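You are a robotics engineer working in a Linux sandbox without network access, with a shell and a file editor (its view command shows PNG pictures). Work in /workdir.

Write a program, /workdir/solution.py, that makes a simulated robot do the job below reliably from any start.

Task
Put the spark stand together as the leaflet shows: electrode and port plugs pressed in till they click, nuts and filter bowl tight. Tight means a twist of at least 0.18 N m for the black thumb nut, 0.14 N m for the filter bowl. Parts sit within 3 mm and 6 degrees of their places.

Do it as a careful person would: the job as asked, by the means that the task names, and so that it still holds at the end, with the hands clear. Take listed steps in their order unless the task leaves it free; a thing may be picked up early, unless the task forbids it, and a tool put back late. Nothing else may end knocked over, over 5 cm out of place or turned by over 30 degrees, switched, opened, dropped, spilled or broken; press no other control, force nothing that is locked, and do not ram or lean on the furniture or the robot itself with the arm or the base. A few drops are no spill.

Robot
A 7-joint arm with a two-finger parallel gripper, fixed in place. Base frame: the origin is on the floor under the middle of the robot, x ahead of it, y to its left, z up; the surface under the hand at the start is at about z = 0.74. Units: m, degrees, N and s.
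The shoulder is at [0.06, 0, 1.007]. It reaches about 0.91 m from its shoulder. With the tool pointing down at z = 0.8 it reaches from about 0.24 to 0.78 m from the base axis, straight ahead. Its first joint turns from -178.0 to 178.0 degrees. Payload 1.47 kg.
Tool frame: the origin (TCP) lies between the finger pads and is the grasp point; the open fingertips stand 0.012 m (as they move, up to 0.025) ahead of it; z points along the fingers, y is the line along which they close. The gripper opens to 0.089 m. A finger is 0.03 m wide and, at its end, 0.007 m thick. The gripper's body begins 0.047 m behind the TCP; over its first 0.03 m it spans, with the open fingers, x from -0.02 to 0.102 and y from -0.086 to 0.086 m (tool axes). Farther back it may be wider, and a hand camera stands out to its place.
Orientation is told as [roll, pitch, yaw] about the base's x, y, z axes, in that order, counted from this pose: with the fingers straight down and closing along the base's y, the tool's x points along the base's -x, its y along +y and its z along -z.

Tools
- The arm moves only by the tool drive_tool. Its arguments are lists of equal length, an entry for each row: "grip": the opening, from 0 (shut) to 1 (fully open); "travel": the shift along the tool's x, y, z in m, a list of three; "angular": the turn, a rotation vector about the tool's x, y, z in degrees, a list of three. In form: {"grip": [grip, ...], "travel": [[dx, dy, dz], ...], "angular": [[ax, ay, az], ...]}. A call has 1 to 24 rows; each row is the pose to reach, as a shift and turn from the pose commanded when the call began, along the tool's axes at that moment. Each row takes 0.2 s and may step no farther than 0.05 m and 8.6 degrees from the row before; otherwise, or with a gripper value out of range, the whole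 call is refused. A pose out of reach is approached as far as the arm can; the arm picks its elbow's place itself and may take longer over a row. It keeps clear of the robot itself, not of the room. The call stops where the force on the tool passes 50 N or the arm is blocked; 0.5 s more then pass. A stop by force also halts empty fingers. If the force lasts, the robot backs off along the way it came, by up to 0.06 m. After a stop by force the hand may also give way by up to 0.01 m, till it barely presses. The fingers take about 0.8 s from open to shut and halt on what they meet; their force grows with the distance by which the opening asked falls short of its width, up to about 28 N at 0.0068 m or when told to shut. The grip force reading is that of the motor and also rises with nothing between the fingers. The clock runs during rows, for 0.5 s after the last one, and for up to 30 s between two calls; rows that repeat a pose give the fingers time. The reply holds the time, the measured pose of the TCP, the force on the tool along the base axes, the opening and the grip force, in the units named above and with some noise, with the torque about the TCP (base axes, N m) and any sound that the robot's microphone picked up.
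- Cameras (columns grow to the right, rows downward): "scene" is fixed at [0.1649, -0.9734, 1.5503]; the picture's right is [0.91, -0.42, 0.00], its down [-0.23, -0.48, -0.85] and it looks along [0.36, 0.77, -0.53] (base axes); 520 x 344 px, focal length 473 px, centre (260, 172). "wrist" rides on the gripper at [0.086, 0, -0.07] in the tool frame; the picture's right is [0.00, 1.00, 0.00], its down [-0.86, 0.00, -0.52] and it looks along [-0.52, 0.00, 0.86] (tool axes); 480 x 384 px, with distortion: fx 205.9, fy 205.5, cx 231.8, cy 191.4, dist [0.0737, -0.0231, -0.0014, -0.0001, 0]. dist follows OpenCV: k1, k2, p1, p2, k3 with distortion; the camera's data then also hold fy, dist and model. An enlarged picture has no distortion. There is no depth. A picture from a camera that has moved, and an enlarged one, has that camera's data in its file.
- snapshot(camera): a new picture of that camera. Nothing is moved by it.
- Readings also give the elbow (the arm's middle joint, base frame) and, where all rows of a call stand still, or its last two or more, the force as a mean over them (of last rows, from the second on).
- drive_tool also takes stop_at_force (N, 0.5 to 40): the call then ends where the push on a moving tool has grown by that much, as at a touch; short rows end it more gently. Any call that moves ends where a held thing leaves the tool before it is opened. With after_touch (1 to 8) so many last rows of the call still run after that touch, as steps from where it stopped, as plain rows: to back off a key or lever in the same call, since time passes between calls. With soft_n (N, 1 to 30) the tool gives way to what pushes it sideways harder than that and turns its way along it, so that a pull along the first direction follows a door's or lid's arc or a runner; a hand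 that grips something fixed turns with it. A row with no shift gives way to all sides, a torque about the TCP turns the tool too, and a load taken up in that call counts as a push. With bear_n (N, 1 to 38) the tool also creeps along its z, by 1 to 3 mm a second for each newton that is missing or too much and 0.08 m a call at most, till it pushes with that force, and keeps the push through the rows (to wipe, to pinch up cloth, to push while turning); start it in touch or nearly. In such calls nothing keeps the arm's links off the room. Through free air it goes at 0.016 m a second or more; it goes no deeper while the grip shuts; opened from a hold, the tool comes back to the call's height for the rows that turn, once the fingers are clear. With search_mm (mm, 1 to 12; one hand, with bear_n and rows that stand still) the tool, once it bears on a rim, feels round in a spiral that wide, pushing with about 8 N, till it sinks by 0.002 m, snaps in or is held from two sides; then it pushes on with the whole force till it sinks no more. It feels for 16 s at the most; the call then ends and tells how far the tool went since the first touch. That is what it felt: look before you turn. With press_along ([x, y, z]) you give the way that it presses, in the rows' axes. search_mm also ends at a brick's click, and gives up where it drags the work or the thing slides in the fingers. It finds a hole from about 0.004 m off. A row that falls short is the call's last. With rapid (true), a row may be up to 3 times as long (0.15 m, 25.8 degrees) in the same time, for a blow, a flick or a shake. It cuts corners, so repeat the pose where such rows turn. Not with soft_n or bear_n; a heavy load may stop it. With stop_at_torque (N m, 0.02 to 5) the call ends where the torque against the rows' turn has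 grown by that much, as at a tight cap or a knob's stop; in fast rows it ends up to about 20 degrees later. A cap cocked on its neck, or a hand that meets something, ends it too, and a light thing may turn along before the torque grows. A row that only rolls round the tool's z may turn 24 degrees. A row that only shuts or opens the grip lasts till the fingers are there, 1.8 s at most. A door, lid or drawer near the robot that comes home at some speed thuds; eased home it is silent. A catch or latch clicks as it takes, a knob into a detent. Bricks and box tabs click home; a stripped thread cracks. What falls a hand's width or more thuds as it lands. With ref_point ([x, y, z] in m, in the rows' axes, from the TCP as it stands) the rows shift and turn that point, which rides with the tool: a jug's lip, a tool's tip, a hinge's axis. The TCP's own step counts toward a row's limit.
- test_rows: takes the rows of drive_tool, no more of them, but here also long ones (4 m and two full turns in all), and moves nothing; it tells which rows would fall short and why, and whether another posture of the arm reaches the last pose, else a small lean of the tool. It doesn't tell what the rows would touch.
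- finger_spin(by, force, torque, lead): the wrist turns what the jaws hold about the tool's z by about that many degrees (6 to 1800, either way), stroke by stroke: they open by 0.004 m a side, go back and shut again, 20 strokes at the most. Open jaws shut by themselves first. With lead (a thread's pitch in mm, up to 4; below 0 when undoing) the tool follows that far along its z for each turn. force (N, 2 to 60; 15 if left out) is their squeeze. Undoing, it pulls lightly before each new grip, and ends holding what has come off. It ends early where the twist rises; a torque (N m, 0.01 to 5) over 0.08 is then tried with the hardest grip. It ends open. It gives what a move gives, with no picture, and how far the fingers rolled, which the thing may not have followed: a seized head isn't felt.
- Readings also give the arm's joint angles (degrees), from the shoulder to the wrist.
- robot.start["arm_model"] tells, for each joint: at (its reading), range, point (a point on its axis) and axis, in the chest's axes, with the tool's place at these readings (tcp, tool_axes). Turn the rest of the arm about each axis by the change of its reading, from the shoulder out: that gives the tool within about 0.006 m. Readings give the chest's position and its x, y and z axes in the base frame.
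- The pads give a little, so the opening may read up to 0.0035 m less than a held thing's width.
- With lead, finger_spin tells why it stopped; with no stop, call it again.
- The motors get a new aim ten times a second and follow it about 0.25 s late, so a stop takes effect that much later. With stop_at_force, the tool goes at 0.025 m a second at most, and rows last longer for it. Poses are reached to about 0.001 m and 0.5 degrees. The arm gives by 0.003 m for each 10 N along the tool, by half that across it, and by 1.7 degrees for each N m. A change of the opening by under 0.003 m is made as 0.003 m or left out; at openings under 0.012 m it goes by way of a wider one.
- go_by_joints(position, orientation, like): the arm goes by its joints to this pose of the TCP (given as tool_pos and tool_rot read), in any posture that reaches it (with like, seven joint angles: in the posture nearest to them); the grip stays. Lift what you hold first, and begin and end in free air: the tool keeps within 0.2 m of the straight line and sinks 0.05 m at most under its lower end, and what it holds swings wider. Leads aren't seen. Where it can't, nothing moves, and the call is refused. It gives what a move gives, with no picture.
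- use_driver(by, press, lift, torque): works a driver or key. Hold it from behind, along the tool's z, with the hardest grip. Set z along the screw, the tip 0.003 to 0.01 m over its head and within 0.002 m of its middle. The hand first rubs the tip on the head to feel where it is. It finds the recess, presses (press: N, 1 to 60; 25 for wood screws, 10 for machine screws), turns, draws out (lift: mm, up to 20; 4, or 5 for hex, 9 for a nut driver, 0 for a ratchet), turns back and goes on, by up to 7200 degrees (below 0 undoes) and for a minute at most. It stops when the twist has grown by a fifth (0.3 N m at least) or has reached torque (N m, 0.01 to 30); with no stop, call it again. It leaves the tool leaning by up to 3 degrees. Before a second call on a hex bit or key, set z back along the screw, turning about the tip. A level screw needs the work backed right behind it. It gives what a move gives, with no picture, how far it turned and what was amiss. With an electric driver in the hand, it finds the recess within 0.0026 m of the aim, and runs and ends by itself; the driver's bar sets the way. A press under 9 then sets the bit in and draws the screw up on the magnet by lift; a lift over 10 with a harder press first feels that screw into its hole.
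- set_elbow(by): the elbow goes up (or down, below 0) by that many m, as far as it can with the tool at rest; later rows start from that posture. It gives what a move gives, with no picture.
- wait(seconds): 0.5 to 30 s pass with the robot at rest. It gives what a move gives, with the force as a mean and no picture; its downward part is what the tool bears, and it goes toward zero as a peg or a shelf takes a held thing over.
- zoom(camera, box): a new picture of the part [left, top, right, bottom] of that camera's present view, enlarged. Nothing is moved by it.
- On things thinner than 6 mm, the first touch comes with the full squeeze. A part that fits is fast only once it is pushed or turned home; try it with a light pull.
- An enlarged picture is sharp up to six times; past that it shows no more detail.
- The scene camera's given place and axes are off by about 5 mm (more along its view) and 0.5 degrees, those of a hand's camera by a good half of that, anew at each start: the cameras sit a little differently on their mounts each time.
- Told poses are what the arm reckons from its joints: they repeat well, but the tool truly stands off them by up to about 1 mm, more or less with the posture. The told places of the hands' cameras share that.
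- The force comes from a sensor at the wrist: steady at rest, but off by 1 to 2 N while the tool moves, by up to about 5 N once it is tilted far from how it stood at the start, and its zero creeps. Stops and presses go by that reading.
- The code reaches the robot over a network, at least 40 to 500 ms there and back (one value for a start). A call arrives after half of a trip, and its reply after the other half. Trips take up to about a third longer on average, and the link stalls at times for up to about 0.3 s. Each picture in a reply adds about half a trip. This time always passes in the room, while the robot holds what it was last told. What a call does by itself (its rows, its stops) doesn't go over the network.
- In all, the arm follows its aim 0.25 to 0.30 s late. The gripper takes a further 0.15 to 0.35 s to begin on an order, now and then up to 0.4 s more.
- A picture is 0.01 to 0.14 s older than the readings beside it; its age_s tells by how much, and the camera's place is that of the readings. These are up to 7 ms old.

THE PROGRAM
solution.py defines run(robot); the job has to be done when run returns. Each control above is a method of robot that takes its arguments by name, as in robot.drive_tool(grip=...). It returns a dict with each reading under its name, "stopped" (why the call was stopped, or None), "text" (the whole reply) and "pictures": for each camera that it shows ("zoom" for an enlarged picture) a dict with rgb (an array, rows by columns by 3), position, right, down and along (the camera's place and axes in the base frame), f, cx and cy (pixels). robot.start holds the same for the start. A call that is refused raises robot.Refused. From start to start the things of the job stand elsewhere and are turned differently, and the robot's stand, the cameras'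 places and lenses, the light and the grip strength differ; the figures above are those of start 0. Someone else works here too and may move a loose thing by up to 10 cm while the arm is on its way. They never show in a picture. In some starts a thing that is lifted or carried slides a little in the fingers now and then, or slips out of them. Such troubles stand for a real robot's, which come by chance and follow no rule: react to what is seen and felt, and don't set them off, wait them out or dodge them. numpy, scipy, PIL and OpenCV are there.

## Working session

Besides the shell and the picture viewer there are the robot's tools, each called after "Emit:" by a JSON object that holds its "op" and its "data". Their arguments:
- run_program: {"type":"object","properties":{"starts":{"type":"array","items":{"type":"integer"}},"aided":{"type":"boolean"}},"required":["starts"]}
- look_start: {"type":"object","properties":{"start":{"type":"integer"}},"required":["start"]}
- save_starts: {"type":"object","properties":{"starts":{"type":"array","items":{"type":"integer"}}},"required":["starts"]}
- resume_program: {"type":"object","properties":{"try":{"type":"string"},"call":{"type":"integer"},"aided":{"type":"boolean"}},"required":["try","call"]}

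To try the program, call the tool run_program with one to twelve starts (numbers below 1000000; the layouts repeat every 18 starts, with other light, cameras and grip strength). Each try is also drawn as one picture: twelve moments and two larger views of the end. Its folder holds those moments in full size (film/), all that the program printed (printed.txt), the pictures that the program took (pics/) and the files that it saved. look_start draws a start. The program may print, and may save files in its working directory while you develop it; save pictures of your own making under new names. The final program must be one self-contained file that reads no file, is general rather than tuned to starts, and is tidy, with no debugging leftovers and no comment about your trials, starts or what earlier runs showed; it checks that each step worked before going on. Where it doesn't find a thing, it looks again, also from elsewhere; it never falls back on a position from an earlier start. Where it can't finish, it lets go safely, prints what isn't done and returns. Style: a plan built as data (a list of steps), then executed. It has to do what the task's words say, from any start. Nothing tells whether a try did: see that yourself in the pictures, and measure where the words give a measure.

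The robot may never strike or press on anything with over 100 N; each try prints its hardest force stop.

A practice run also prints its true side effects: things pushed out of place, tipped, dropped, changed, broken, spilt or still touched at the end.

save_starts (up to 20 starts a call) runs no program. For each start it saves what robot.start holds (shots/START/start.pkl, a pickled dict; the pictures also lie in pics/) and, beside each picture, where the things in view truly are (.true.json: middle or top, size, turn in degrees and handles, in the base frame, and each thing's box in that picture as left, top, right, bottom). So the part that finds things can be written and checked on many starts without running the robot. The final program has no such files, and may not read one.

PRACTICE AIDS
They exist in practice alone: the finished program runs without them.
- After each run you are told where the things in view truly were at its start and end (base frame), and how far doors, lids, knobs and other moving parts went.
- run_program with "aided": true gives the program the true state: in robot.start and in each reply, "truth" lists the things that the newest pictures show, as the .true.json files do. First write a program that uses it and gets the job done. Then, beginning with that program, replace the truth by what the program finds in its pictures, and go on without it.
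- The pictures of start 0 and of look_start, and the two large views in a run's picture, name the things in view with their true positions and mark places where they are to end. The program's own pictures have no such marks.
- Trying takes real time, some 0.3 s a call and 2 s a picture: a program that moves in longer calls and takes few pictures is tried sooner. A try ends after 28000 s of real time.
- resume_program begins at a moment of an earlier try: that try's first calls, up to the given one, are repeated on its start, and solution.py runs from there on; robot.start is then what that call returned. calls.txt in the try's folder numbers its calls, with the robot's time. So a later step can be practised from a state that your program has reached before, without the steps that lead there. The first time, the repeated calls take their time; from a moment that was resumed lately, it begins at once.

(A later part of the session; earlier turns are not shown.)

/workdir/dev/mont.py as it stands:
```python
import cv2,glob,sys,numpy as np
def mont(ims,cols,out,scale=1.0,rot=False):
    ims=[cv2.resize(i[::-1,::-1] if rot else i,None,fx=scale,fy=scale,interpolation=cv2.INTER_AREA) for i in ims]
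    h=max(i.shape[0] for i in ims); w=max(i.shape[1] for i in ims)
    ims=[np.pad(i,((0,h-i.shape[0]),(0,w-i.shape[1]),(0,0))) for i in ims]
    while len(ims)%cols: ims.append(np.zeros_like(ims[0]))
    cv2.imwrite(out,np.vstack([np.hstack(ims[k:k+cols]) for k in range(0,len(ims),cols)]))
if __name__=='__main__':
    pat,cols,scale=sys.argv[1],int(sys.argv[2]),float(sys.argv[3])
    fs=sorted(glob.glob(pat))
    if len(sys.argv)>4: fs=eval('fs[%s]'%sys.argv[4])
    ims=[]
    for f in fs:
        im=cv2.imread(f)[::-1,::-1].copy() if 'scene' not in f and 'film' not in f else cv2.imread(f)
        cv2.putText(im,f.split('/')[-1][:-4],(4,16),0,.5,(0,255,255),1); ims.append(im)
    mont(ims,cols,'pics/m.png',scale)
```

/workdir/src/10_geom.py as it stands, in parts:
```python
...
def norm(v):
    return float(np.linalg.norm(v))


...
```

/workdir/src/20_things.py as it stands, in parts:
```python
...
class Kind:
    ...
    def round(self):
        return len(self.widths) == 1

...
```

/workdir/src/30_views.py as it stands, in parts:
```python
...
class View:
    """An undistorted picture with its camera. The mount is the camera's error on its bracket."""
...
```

Emit:
{"op": "run_program", "data": {"starts": [18,19,20,21,24,27,28,29,31,32,34,35], "aided": true}}

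```text
start 18: the program ran to its end; ended at 110 s after 65 calls; force stops 0; side effects: none; picture: runs/008_start18/film.png
truly, at the start (base frame, m): spark stand base middle [0.647, 0.01, 0.788], turned -92.0 degrees; ceramic insulator middle [0.54, 0.354, 0.767], turned -96.0 degrees; sealing ring middle [0.632, 0.234, 0.762], turned -91.0 degrees; copper chamber ring middle [0.634, 0.329, 0.762], turned -91.0 degrees; sample table plate middle [0.71, 0.277, 0.764], turned -91.0 degrees; window slide middle [0.64, -0.3, 0.771], turned -90.0 degrees; filter cartridge middle [0.62, -0.167, 0.768], turned -55.0 degrees; brass electrode middle [0.562, 0.23, 0.779], turned -91.0 degrees; black thumb nut middle [0.672, -0.222, 0.757], turned 37.0 degrees; black thumb nut middle [0.712, -0.158, 0.757], turned -8.0 degrees; filter bowl middle [0.566, -0.21, 0.771], turned 2.0 degrees; blue port plug middle [0.544, -0.156, 0.759], turned 72.0 degrees; red port plug middle [0.752, -0.34, 0.759], turned 21.0 degrees; plug stand middle [0.565, -0.262, 0.756], turned -90.0 degrees; plug stand middle [0.565, -0.317, 0.756], turned -90.0 degrees; argon line board middle [0.64, -0.25, 0.75], turned -90.0 degrees
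truly, at the end (base frame, m): spark stand base middle [0.647, 0.01, 0.788], turned -92.0 degrees; ceramic insulator middle [0.54, 0.354, 0.767], turned -96.0 degrees; sealing ring middle [0.632, 0.234, 0.762], turned -91.0 degrees; copper chamber ring middle [0.634, 0.329, 0.762], turned -91.0 degrees; sample table plate middle [0.71, 0.277, 0.764], turned -91.0 degrees; window slide middle [0.64, -0.3, 0.771], turned -90.0 degrees; filter cartridge middle [0.62, -0.167, 0.768], turned -55.0 degrees; black thumb nut middle [0.672, -0.222, 0.757], turned 37.0 degrees; black thumb nut middle [0.712, -0.158, 0.757], turned -8.0 degrees; filter bowl middle [0.566, -0.21, 0.771], turned 2.0 degrees; blue port plug middle [0.544, -0.156, 0.759], turned 72.0 degrees; red port plug middle [0.752, -0.34, 0.759], turned 21.0 degrees; electrode rest middle [0.562, 0.23, 0.759], turned -91.0 degrees; spark chamber board middle [0.638, 0.278, 0.75], turned -91.0 degrees
33 pictures 86

start 19: the program ran to its end; ended at 84 s after 63 calls; force stops 0; side effects: none; picture: runs/008_start19/film.png
truly, at the start (base frame, m): spark stand base middle [0.542, -0.135, 0.788], turned -164.0 degrees; ceramic insulator middle [0.591, 0.242, 0.767], turned -81.0 degrees; sealing ring middle [0.595, 0.14, 0.762], turned -83.0 degrees; copper chamber ring middle [0.678, 0.103, 0.762], turned 22.0 degrees; sample table plate middle [0.666, 0.193, 0.764], turned -83.0 degrees; window slide middle [0.59, -0.4, 0.771], turned -90.0 degrees; filter cartridge middle [0.646, -0.272, 0.768], turned -174.0 degrees; brass electrode middle [0.526, 0.126, 0.779], turned -83.0 degrees; black thumb nut middle [0.678, -0.355, 0.757], turned 158.0 degrees; black thumb nut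 middle [0.62, -0.349, 0.757], turned 144.0 degrees; filter bowl middle [0.548, -0.291, 0.771], turned -50.0 degrees; blue port plug middle [0.515, -0.362, 0.766], turned -90.0 degrees; red port plug middle [0.714, -0.248, 0.749], turned -108.0 degrees; electrode rest middle [0.526, 0.126, 0.759], turned -83.0 degrees; spark chamber board middle [0.594, 0.185, 0.75], turned -83.0 degrees
truly, at the end (base frame, m): spark stand base middle [0.542, -0.135, 0.788], turned -164.0 degrees; ceramic insulator middle [0.591, 0.242, 0.767], turned -81.0 degrees; sealing ring middle [0.595, 0.14, 0.762], turned -83.0 degrees; copper chamber ring middle [0.678, 0.103, 0.762], turned 22.0 degrees; sample table plate middle [0.666, 0.193, 0.764], turned -83.0 degrees; window slide middle [0.59, -0.4, 0.771], turned -90.0 degrees; filter cartridge middle [0.646, -0.272, 0.768], turned -174.0 degrees; brass electrode middle [0.526, 0.126, 0.779], turned -83.0 degrees; black thumb nut middle [0.678, -0.355, 0.757], turned 158.0 degrees; black thumb nut middle [0.62, -0.349, 0.757], turned 144.0 degrees; filter bowl middle [0.548, -0.291, 0.771], turned -50.0 degrees; blue port plug middle [0.515, -0.362, 0.766], turned -90.0 degrees; red port plug middle [0.714, -0.248, 0.749], turned -108.0 degrees; electrode rest middle [0.526, 0.126, 0.759], turned -83.0 degrees; spark chamber board middle [0.594, 0.185, 0.75], turned -83.0 degrees
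no view red port plug
32 pictures 70

start 20: the program ran to its end; ended at 84 s after 65 calls; force stops 0; side effects: none; picture: runs/008_start20/film.png
truly, at the start (base frame, m): spark stand base middle [0.579, 0.018, 0.788], turned -84.0 degrees; ceramic insulator middle [0.533, 0.353, 0.767], turned 6.0 degrees; sealing ring middle [0.635, 0.225, 0.762], turned -90.0 degrees; copper chamber ring middle [0.686, 0.374, 0.759], turned 81.0 degrees; sample table plate middle [0.712, 0.27, 0.764], turned -90.0 degrees; window slide middle [0.644, -0.302, 0.771], turned -91.0 degrees; filter cartridge middle [0.542, -0.169, 0.768], turned -36.0 degrees; brass electrode middle [0.565, 0.22, 0.779], turned -90.0 degrees; black thumb nut middle [0.723, -0.204, 0.757], turned -91.0 degrees; black thumb nut middle [0.657, -0.263, 0.757], turned -175.0 degrees; filter bowl middle [0.601, -0.142, 0.767], turned 43.0 degrees; blue port plug middle [0.582, -0.222, 0.759], turned -71.0 degrees; red port plug middle [0.743, -0.157, 0.759], turned -175.0 degrees; plug stand middle [0.57, -0.263, 0.756], turned -91.0 degrees; plug stand middle [0.569, -0.318, 0.756], turned -91.0 degrees; argon line board middle [0.645, -0.252, 0.75], turned -91.0 degrees
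truly, at the end (base frame, m): spark stand base middle [0.579, 0.018, 0.788], turned -84.0 degrees; ceramic insulator middle [0.533, 0.353, 0.767], turned 6.0 degrees; sealing ring middle [0.635, 0.225, 0.762], turned -90.0 degrees; copper chamber ring middle [0.686, 0.374, 0.759], turned 81.0 degrees; sample table plate middle [0.712, 0.27, 0.764], turned -90.0 degrees; spark chamber board middle [0.64, 0.27, 0.75], turned -90.0 degrees
33 pictures 71

start 21: the program ran to its end; ended at 85 s after 64 calls; force stops 0; side effects: none; picture: runs/008_start21/film.png
truly, at the start (base frame, m): spark stand base middle [0.649, 0.077, 0.788], turned -88.0 degrees; ceramic insulator middle [0.516, 0.443, 0.754], turned -154.0 degrees; sealing ring middle [0.635, 0.275, 0.762], turned -90.0 degrees; copper chamber ring middle [0.634, 0.397, 0.762], turned 165.0 degrees; sample table plate middle [0.712, 0.32, 0.764], turned -90.0 degrees; window slide middle [0.64, -0.25, 0.771], turned -90.0 degrees; filter cartridge middle [0.558, -0.077, 0.751], turned -6.0 degrees; brass electrode middle [0.565, 0.27, 0.779], turned -90.0 degrees; black thumb nut middle [0.63, -0.14, 0.757], turned -32.0 degrees; black thumb nut middle [0.651, -0.204, 0.757], turned 106.0 degrees; filter bowl middle [0.565, -0.145, 0.776], turned -90.0 degrees; blue port plug middle [0.512, -0.066, 0.749], turned -12.0 degrees; red port plug middle [0.735, -0.295, 0.759], turned 34.0 degrees; electrode rest middle [0.565, 0.27, 0.759], turned -90.0 degrees; spark chamber board middle [0.64, 0.32, 0.75], turned -90.0 degrees
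truly, at the end (base frame, m): spark stand base middle [0.649, 0.077, 0.788], turned -88.0 degrees; ceramic insulator middle [0.516, 0.443, 0.754], turned -154.0 degrees; sealing ring middle [0.635, 0.275, 0.762], turned -90.0 degrees; copper chamber ring middle [0.634, 0.397, 0.762], turned 165.0 degrees; sample table plate middle [0.712, 0.32, 0.764], turned -90.0 degrees; window slide middle [0.64, -0.25, 0.771], turned -90.0 degrees; filter cartridge middle [0.558, -0.077, 0.751], turned -6.0 degrees; brass electrode middle [0.565, 0.27, 0.779], turned -90.0 degrees; black thumb nut middle [0.63, -0.14, 0.757], turned -32.0 degrees; black thumb nut middle [0.651, -0.204, 0.757], turned 106.0 degrees; filter bowl middle [0.565, -0.145, 0.776], turned -90.0 degrees; blue port plug middle [0.512, -0.066, 0.749], turned -12.0 degrees; red port plug middle [0.735, -0.295, 0.759], turned 34.0 degrees; electrode rest middle [0.565, 0.27, 0.759], turned -90.0 degrees; spark chamber board middle [0.64, 0.32, 0.75], turned -90.0 degrees
33 pictures 72

start 24: the program ran to its end; ended at 101 s after 62 calls; force stops 0; side effects: none; picture: runs/008_start24/film.png
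truly, at the start (base frame, m): spark stand base middle [0.543, -0.106, 0.788], turned -35.0 degrees; ceramic insulator middle [0.499, 0.286, 0.754], turned 2.0 degrees; sealing ring middle [0.603, 0.109, 0.762], turned -92.0 degrees; copper chamber ring middle [0.599, 0.219, 0.762], turned 29.0 degrees; sample table plate middle [0.681, 0.151, 0.764], turned -92.0 degrees; window slide middle [0.59, -0.4, 0.771], turned -90.0 degrees; filter cartridge middle [0.606, -0.272, 0.768], turned -176.0 degrees; brass electrode middle [0.533, 0.106, 0.779], turned -92.0 degrees; black thumb nut middle [0.614, -0.361, 0.757], turned -14.0 degrees; black thumb nut middle [0.668, -0.4, 0.757], turned -90.0 degrees; filter bowl middle [0.493, -0.28, 0.771], turned -97.0 degrees; blue port plug middle [0.643, -0.294, 0.759], turned -92.0 degrees; red port plug middle [0.739, -0.327, 0.749], turned 41.0 degrees; electrode rest middle [0.533, 0.106, 0.759], turned -92.0 degrees; plug stand middle [0.515, -0.362, 0.756], turned -90.0 degrees; spark chamber board middle [0.609, 0.153, 0.75], turned -92.0 degrees
truly, at the end (base frame, m): spark stand base middle [0.543, -0.106, 0.788], turned -35.0 degrees; ceramic insulator middle [0.499, 0.286, 0.754], turned 2.0 degrees; sealing ring middle [0.603, 0.109, 0.762], turned -92.0 degrees; copper chamber ring middle [0.599, 0.219, 0.762], turned 29.0 degrees; sample table plate middle [0.681, 0.151, 0.764], turned -92.0 degrees; window slide middle [0.59, -0.4, 0.771], turned -90.0 degrees; filter cartridge middle [0.606, -0.272, 0.768], turned -176.0 degrees; brass electrode middle [0.533, 0.106, 0.779], turned -92.0 degrees; black thumb nut middle [0.614, -0.361, 0.757], turned -14.0 degrees; black thumb nut middle [0.668,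 -0.4, 0.757], turned -90.0 degrees; filter bowl middle [0.493, -0.28, 0.771], turned -97.0 degrees; blue port plug middle [0.643, -0.294, 0.759], turned -92.0 degrees; red port plug middle [0.739, -0.327, 0.749], turned 41.0 degrees; electrode rest middle [0.533, 0.106, 0.759], turned -92.0 degrees; spark chamber board middle [0.609, 0.153, 0.75], turned -92.0 degrees
no view red port plug
32 pictures 77

start 27: the program ran to its end; ended at 75 s after 65 calls; force stops 0; side effects: none; picture: runs/008_start27/film.png
truly, at the start (base frame, m): spark stand base middle [0.653, 0.073, 0.788], turned -95.0 degrees; ceramic insulator middle [0.502, 0.426, 0.754], turned 56.0 degrees; sealing ring middle [0.635, 0.275, 0.762], turned -90.0 degrees; copper chamber ring middle [0.68, 0.422, 0.76], turned -116.0 degrees; sample table plate middle [0.712, 0.32, 0.764], turned -90.0 degrees; window slide middle [0.64, -0.25, 0.771], turned -90.0 degrees; filter cartridge middle [0.671, -0.189, 0.768], turned -15.0 degrees; brass electrode middle [0.565, 0.27, 0.779], turned -90.0 degrees; black thumb nut middle [0.59, -0.095, 0.75], turned -97.0 degrees; black thumb nut middle [0.694, -0.097, 0.752], turned -14.0 degrees; filter bowl middle [0.552, -0.152, 0.771], turned 84.0 degrees; blue port plug middle [0.644, -0.112, 0.759], turned 93.0 degrees; red port plug middle [0.562, -0.318, 0.749], turned -62.0 degrees; plug stand middle [0.565, -0.212, 0.756], turned -90.0 degrees; plug stand middle [0.565, -0.267, 0.756], turned -90.0 degrees; argon line board middle [0.64, -0.2, 0.75], turned -90.0 degrees
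truly, at the end (base frame, m): spark stand base middle [0.653, 0.073, 0.788], turned -95.0 degrees; ceramic insulator middle [0.502, 0.426, 0.754], turned 56.0 degrees; sealing ring middle [0.635, 0.275, 0.762], turned -90.0 degrees; copper chamber ring middle [0.68, 0.422, 0.76], turned -116.0 degrees; sample table plate middle [0.712, 0.32, 0.764], turned -90.0 degrees; filter cartridge middle [0.671, -0.189, 0.768], turned -15.0 degrees; brass electrode middle [0.565, 0.27, 0.779], turned -90.0 degrees; black thumb nut middle [0.694, -0.097, 0.752], turned -14.0 degrees; filter bowl middle [0.552, -0.152, 0.771], turned 84.0 degrees; electrode rest middle [0.565, 0.27, 0.759], turned -90.0 degrees; spark chamber board middle [0.64, 0.32, 0.75], turned -90.0 degrees
33 pictures 74

start 28: the program ran to its end; ended at 80 s after 64 calls; force stops 0; side effects: none; picture: runs/008_start28/film.png
truly, at the start (base frame, m): spark stand base middle [0.527, -0.045, 0.788], turned -1.0 degrees; ceramic insulator middle [0.487, 0.242, 0.767], turned 80.0 degrees; sealing ring middle [0.601, 0.141, 0.762], turned -81.0 degrees; copper chamber ring middle [0.563, 0.275, 0.762], turned -64.0 degrees; sample table plate middle [0.669, 0.198, 0.764], turned -81.0 degrees; window slide middle [0.59, -0.4, 0.771], turned -90.0 degrees; filter cartridge middle [0.612, -0.323, 0.768], turned -90.0 degrees; brass electrode middle [0.532, 0.125, 0.779], turned -81.0 degrees; black thumb nut middle [0.624, -0.248, 0.752], turned -128.0 degrees; black thumb nut middle [0.591, -0.365, 0.757], turned 91.0 degrees; filter bowl middle [0.491, -0.209, 0.761], turned 21.0 degrees; blue port plug middle [0.666, -0.314, 0.759], turned 72.0 degrees; red port plug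 middle [0.589, -0.44, 0.759], turned 27.0 degrees; electrode rest middle [0.532, 0.125, 0.759], turned -81.0 degrees
truly, at the end (base frame, m): spark stand base middle [0.527, -0.045, 0.788], turned -1.0 degrees; ceramic insulator middle [0.487, 0.242, 0.767], turned 80.0 degrees; sealing ring middle [0.601, 0.141, 0.762], turned -81.0 degrees; copper chamber ring middle [0.563, 0.275, 0.762], turned -64.0 degrees; sample table plate middle [0.669, 0.198, 0.764], turned -81.0 degrees; window slide middle [0.59, -0.4, 0.771], turned -90.0 degrees; filter cartridge middle [0.612, -0.323, 0.768], turned -90.0 degrees; brass electrode middle [0.532, 0.125, 0.779], turned -81.0 degrees; black thumb nut middle [0.624, -0.248, 0.752], turned -128.0 degrees; black thumb nut middle [0.591, -0.365, 0.757], turned 91.0 degrees; filter bowl middle [0.491, -0.209, 0.761], turned 21.0 degrees; blue port plug middle [0.666, -0.314, 0.759], turned 72.0 degrees; red port plug middle [0.589, -0.44, 0.759], turned 27.0 degrees; electrode rest middle [0.532, 0.125, 0.759], turned -81.0 degrees; spark chamber board middle [0.598, 0.186, 0.75], turned -81.0 degrees
32 pictures 73

start 29: the program ran to its end; ended at 79 s after 64 calls; force stops 0; side effects: none; picture: runs/008_start29/film.png
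truly, at the start (base frame, m): spark stand base middle [0.536, 0.036, 0.788], turned -175.0 degrees; ceramic insulator middle [0.449, 0.318, 0.755], turned -90.0 degrees; sealing ring middle [0.6, 0.206, 0.762], turned -85.0 degrees; copper chamber ring middle [0.577, 0.279, 0.762], turned 106.0 degrees; sample table plate middle [0.673, 0.258, 0.764], turned -85.0 degrees; window slide middle [0.59, -0.3, 0.771], turned -90.0 degrees; filter cartridge middle [0.568, -0.225, 0.768], turned -99.0 degrees; brass electrode middle [0.531, 0.195, 0.779], turned -85.0 degrees; black thumb nut middle [0.638, -0.169, 0.757], turned -25.0 degrees; black thumb nut middle [0.668, -0.3, 0.757], turned -90.0 degrees; filter bowl middle [0.679, -0.228, 0.771], turned -145.0 degrees; blue port plug middle [0.605, -0.219, 0.759], turned -69.0 degrees; red port plug middle [0.467, -0.337, 0.752], turned -134.0 degrees; electrode rest middle [0.531, 0.195, 0.759], turned -85.0 degrees; plug stand middle [0.515, -0.262, 0.756], turned -90.0 degrees; spark chamber board middle [0.601, 0.252, 0.75], turned -85.0 degrees
truly, at the end (base frame, m): spark stand base middle [0.536, 0.036, 0.788], turned -175.0 degrees; ceramic insulator middle [0.449, 0.318, 0.755], turned -90.0 degrees; sealing ring middle [0.6, 0.206, 0.762], turned -85.0 degrees; copper chamber ring middle [0.577, 0.279, 0.762], turned 106.0 degrees; sample table plate middle [0.673, 0.258, 0.764], turned -85.0 degrees; window slide middle [0.59, -0.3, 0.771], turned -90.0 degrees; filter cartridge middle [0.568, -0.225, 0.768], turned -99.0 degrees; brass electrode middle [0.531, 0.195, 0.779], turned -85.0 degrees; black thumb nut middle [0.638, -0.169, 0.757], turned -25.0 degrees; black thumb nut middle [0.668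, -0.3, 0.757], turned -90.0 degrees; filter bowl middle [0.679, -0.228, 0.771], turned -145.0 degrees; blue port plug middle [0.605, -0.219, 0.759], turned -69.0 degrees; red port plug middle [0.467, -0.337, 0.752], turned -134.0 degrees; electrode rest middle [0.531, 0.195, 0.759], turned -85.0 degrees; spark chamber board middle [0.601, 0.252, 0.75], turned -85.0 degrees
33 pictures 68

start 31: the program ran to its end; ended at 73 s after 64 calls; force stops 0; side effects: none; picture: runs/008_start31/film.png
truly, at the start (base frame, m): spark stand base middle [0.632, -0.024, 0.788], turned 177.0 degrees; ceramic insulator middle [0.642, 0.28, 0.767], turned 99.0 degrees; sealing ring middle [0.643, 0.189, 0.762], turned -92.0 degrees; copper chamber ring middle [0.715, 0.334, 0.76], turned -67.0 degrees; sample table plate middle [0.721, 0.231, 0.764], turned -92.0 degrees; window slide middle [0.64, -0.3, 0.771], turned -90.0 degrees; filter cartridge middle [0.68, -0.204, 0.768], turned 26.0 degrees; brass electrode middle [0.573, 0.186, 0.779], turned -92.0 degrees; black thumb nut middle [0.675, -0.145, 0.753], turned 152.0 degrees; black thumb nut middle [0.719, -0.267, 0.757], turned -139.0 degrees; filter bowl middle [0.587, -0.199, 0.771], turned 99.0 degrees; blue port plug middle [0.538, -0.195, 0.759], turned 160.0 degrees; red port plug middle [0.565, -0.317, 0.766], turned -90.0 degrees; plug stand middle [0.565, -0.262, 0.756], turned -90.0 degrees; plug stand middle [0.565, -0.317, 0.756], turned -90.0 degrees; argon line board middle [0.64, -0.25, 0.75], turned -90.0 degrees
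truly, at the end (base frame, m): spark stand base middle [0.632, -0.024, 0.788], turned 177.0 degrees; ceramic insulator middle [0.642, 0.28, 0.767], turned 99.0 degrees; sealing ring middle [0.643, 0.189, 0.762], turned -92.0 degrees; copper chamber ring middle [0.715, 0.334, 0.76], turned -67.0 degrees; sample table plate middle [0.721, 0.231, 0.764], turned -92.0 degrees; window slide middle [0.64, -0.3, 0.771], turned -90.0 degrees; filter cartridge middle [0.68, -0.204, 0.768], turned 26.0 degrees; brass electrode middle [0.573, 0.186, 0.779], turned -92.0 degrees; black thumb nut middle [0.675, -0.145, 0.753], turned 152.0 degrees; black thumb nut middle [0.719, -0.267, 0.757], turned -139.0 degrees; filter bowl middle [0.587, -0.199, 0.771], turned 99.0 degrees; blue port plug middle [0.538, -0.195, 0.759], turned 160.0 degrees; red port plug middle [0.565, -0.317, 0.766], turned -90.0 degrees; spark chamber board middle [0.649, 0.234, 0.75], turned -92.0 degrees; electrode rest middle [0.573, 0.186, 0.759], turned -92.0 degrees; spark stand leaflet middle [0.892, 0.002, 0.873], turned -91.0 degrees
33 pictures 68

start 32: the program ran to its end; ended at 72 s after 64 calls; force stops 0; side effects: none; picture: runs/008_start32/film.png
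truly, at the start (base frame, m): spark stand base middle [0.517, 0.079, 0.788], turned 165.0 degrees; ceramic insulator middle [0.531, 0.318, 0.767], turned 86.0 degrees; sealing ring middle [0.589, 0.262, 0.762], turned -99.0 degrees; copper chamber ring middle [0.537, 0.389, 0.762], turned 58.0 degrees; sample table plate middle [0.672, 0.295, 0.764], turned -99.0 degrees; window slide middle [0.59, -0.25, 0.771], turned -90.0 degrees; filter cartridge middle [0.647, -0.068, 0.758], turned 122.0 degrees; brass electrode middle [0.519, 0.267, 0.779], turned -99.0 degrees; black thumb nut middle [0.649, -0.167, 0.757], turned -73.0 degrees; black thumb nut middle [0.673, -0.118, 0.757], turned 93.0 degrees; filter bowl middle [0.515, -0.145, 0.776], turned -90.0 degrees; blue port plug middle [0.606, -0.206, 0.759], turned -108.0 degrees; red port plug middle [0.711, -0.247, 0.752], turned 35.0 degrees; electrode rest middle [0.519, 0.267, 0.759], turned -99.0 degrees; spark chamber board middle [0.601, 0.306, 0.75], turned -99.0 degrees
truly, at the end (base frame, m): spark stand base middle [0.517, 0.079, 0.788], turned 165.0 degrees; ceramic insulator middle [0.531, 0.318, 0.767], turned 86.0 degrees; sealing ring middle [0.589, 0.262, 0.762], turned -99.0 degrees; copper chamber ring middle [0.537, 0.389, 0.762], turned 58.0 degrees; sample table plate middle [0.672, 0.295, 0.764], turned -99.0 degrees; window slide middle [0.59, -0.25, 0.771], turned -90.0 degrees; filter cartridge middle [0.647, -0.068, 0.758], turned 122.0 degrees; brass electrode middle [0.519, 0.267, 0.779], turned -99.0 degrees; black thumb nut middle [0.649, -0.167, 0.757], turned -73.0 degrees; black thumb nut middle [0.673, -0.118, 0.757], turned 93.0 degrees; filter bowl middle [0.515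, -0.145, 0.776], turned -90.0 degrees; blue port plug middle [0.606, -0.206, 0.759], turned -108.0 degrees; red port plug middle [0.711, -0.247, 0.752], turned 35.0 degrees; electrode rest middle [0.519, 0.267, 0.759], turned -99.0 degrees; spark chamber board middle [0.601, 0.306, 0.75], turned -99.0 degrees
33 pictures 64

start 34: the program ran to its end; ended at 79 s after 65 calls; force stops 0; side effects: none; picture: runs/008_start34/film.png
truly, at the start (base frame, m): spark stand base middle [0.535, 0.011, 0.788], turned -11.0 degrees; ceramic insulator middle [0.489, 0.296, 0.767], turned 92.0 degrees; sealing ring middle [0.598, 0.176, 0.762], turned -87.0 degrees; copper chamber ring middle [0.605, 0.326, 0.759], turned -21.0 degrees; sample table plate middle [0.673, 0.225, 0.764], turned -87.0 degrees; window slide middle [0.59, -0.35, 0.771], turned -90.0 degrees; filter cartridge middle [0.622, -0.281, 0.768], turned -10.0 degrees; brass electrode middle [0.529, 0.167, 0.779], turned -87.0 degrees; black thumb nut middle [0.59, -0.164, 0.747], turned 115.0 degrees; black thumb nut middle [0.676, -0.234, 0.757], turned 134.0 degrees; filter bowl middle [0.538, -0.225, 0.771], turned -3.0 degrees; blue port plug middle [0.544, -0.168, 0.749], turned 174.0 degrees; red port plug middle [0.615, -0.384, 0.759], turned 153.0 degrees; plug stand middle [0.515, -0.312, 0.756], turned -90.0 degrees; argon line board middle [0.59, -0.3, 0.75], turned -90.0 degrees; plug stand middle [0.515, -0.367, 0.756], turned -90.0 degrees
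truly, at the end (base frame, m): spark stand base middle [0.535, 0.011, 0.788], turned -11.0 degrees; ceramic insulator middle [0.489, 0.296, 0.767], turned 92.0 degrees; sealing ring middle [0.598, 0.176, 0.762], turned -87.0 degrees; copper chamber ring middle [0.605, 0.326, 0.759], turned -21.0 degrees; sample table plate middle [0.673, 0.225, 0.764], turned -87.0 degrees; window slide middle [0.59, -0.35, 0.771], turned -90.0 degrees; filter cartridge middle [0.622, -0.281, 0.768], turned -10.0 degrees; brass electrode middle [0.529, 0.167, 0.779], turned -87.0 degrees; black thumb nut middle [0.59, -0.164, 0.747], turned 115.0 degrees; blue port plug middle [0.544, -0.168, 0.749], turned 174.0 degrees; spark chamber board middle [0.601, 0.221, 0.75], turned -87.0 degrees; electrode rest middle [0.529, 0.167, 0.759], turned -87.0 degrees; spark stand leaflet middle [0.856, -0.003, 0.873], turned -93.0 degrees
33 pictures 70

start 35: the program ran to its end; ended at 103 s after 63 calls; force stops 0; side effects: none; picture: runs/008_start35/film.png
truly, at the start (base frame, m): spark stand base middle [0.391, -0.496, 0.788], turned -51.0 degrees; ceramic insulator middle [0.649, -0.319, 0.767], turned 83.0 degrees; sealing ring middle [0.531, -0.39, 0.762], turned -136.0 degrees; copper chamber ring middle [0.696, -0.371, 0.762], turned 138.0 degrees; sample table plate middle [0.617, -0.415, 0.764], turned -136.0 degrees; window slide middle [0.17, -0.735, 0.771], turned -135.0 degrees; filter cartridge middle [0.174, -0.684, 0.768], turned -10.0 degrees; brass electrode middle [0.479, -0.343, 0.779], turned -136.0 degrees; black thumb nut middle [0.284, -0.684, 0.757], turned -94.0 degrees; black thumb nut middle [0.209, -0.636, 0.757], turned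 -31.0 degrees; filter bowl middle [0.171, -0.589, 0.771], turned 104.0 degrees; blue port plug middle [0.303, -0.635, 0.749], turned -131.0 degrees; red port plug middle [0.105, -0.694, 0.766], turned -135.0 degrees; electrode rest middle [0.479, -0.343, 0.759], turned -136.0 degrees; plug stand middle [0.144, -0.655, 0.756], turned -135.0 degrees
truly, at the end (base frame, m): spark stand base middle [0.391, -0.496, 0.788], turned -51.0 degrees; ceramic insulator middle [0.649, -0.319, 0.767], turned 83.0 degrees; sealing ring middle [0.531, -0.39, 0.762], turned -136.0 degrees; copper chamber ring middle [0.696, -0.371, 0.762], turned 138.0 degrees; sample table plate middle [0.617, -0.415, 0.764], turned -136.0 degrees; window slide middle [0.17, -0.735, 0.771], turned -135.0 degrees; brass electrode middle [0.479, -0.343, 0.779], turned -136.0 degrees; blue port plug middle [0.303, -0.635, 0.749], turned -131.0 degrees; spark chamber board middle [0.567, -0.363, 0.75], turned -136.0 degrees; electrode rest middle [0.479, -0.343, 0.759], turned -136.0 degrees; spark stand leaflet middle [0.514, -0.752, 0.873], turned -137.0 degrees
32 pictures 84
```

```bash
ls /workdir/runs
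```

```text
002_start0
003_start0
004_start0
005_start0
006_start0
007_start23
008_start18
008_start19
008_start20
008_start21
008_start24
008_start27
008_start28
008_start29
008_start31
008_start32
008_start34
008_start35
```

```bash
cd /workdir; cat > dev/ld.py <<'E'
import glob,pickle,sys,time
for _f in sorted(glob.glob('/workdir/src/*.py')): exec(compile(open(_f).read(),_f,'exec'))
sys.path.insert(0,'/workdir/dev')
from mont import mont
def data(s):
    return pickle.load(open(glob.glob(f'/workdir/runs/008_start{s}/data.pkl')[0],'rb'))
SS=[18,19,20,21,24,27,28,29,31,32,34,35]
def alltruth(D):
    th=[]
    for d in D:
        for t in d['truth']:
            if not any(t['name']==u['name'] and norm(np.subtract(t['centre'],u['centre']))<.012 for u in th): th.append(t)
    return th
E
cat > /tmp/a.py <<'E'
exec(open('/workdir/dev/ld.py').read())
ims=[]
for s in (18,24,27,35):
    D=data(s); ims+=[d['pic']['rgb'][::-1,::-1,::-1] for d in D if d['tag'] in('wide','spark chamber board','argon line board','spark stand base')][:4]
mont(ims,4,'pics/m.png',.85)
import collections
C=collections.defaultdict(list)
for s in SS:
    for d in data(s):
        if d['tag']=='scene': continue
        v=View(d['pic']); im=v.rgb.astype(float)
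        L=np.log(im+4); a=L[...,0]-L[...,1]; b=L[...,2]-L[...,1]
        m=(a<-.1)&(a>-.45)&(abs(b)<.2)&(im[...,1]>60)
        if m.mean()>.1: C['table '+('far' if d['tag'] in('wide','cal') or 'board' in d['tag'] else 'near')].append((np.median(a[m]),np.median(b[m]),np.median(im[m][:,1])))
for k,c in C.items(): print(k,np.percentile(c,[0,5,50,95,100],axis=0).T.round(2).tolist())
E
python3 /tmp/a.py
```

```text
table far [[-0.26, -0.26, -0.21, -0.18, -0.17], [-0.09, -0.09, -0.01, 0.01, 0.01], [109.0, 117.05, 135.5, 153.85, 157.0]]
table near [[-0.27, -0.27, -0.21, -0.18, -0.15], [-0.09, -0.09, -0.01, 0.01, 0.02], [86.0, 106.0, 127.0, 152.2, 175.0]]
```

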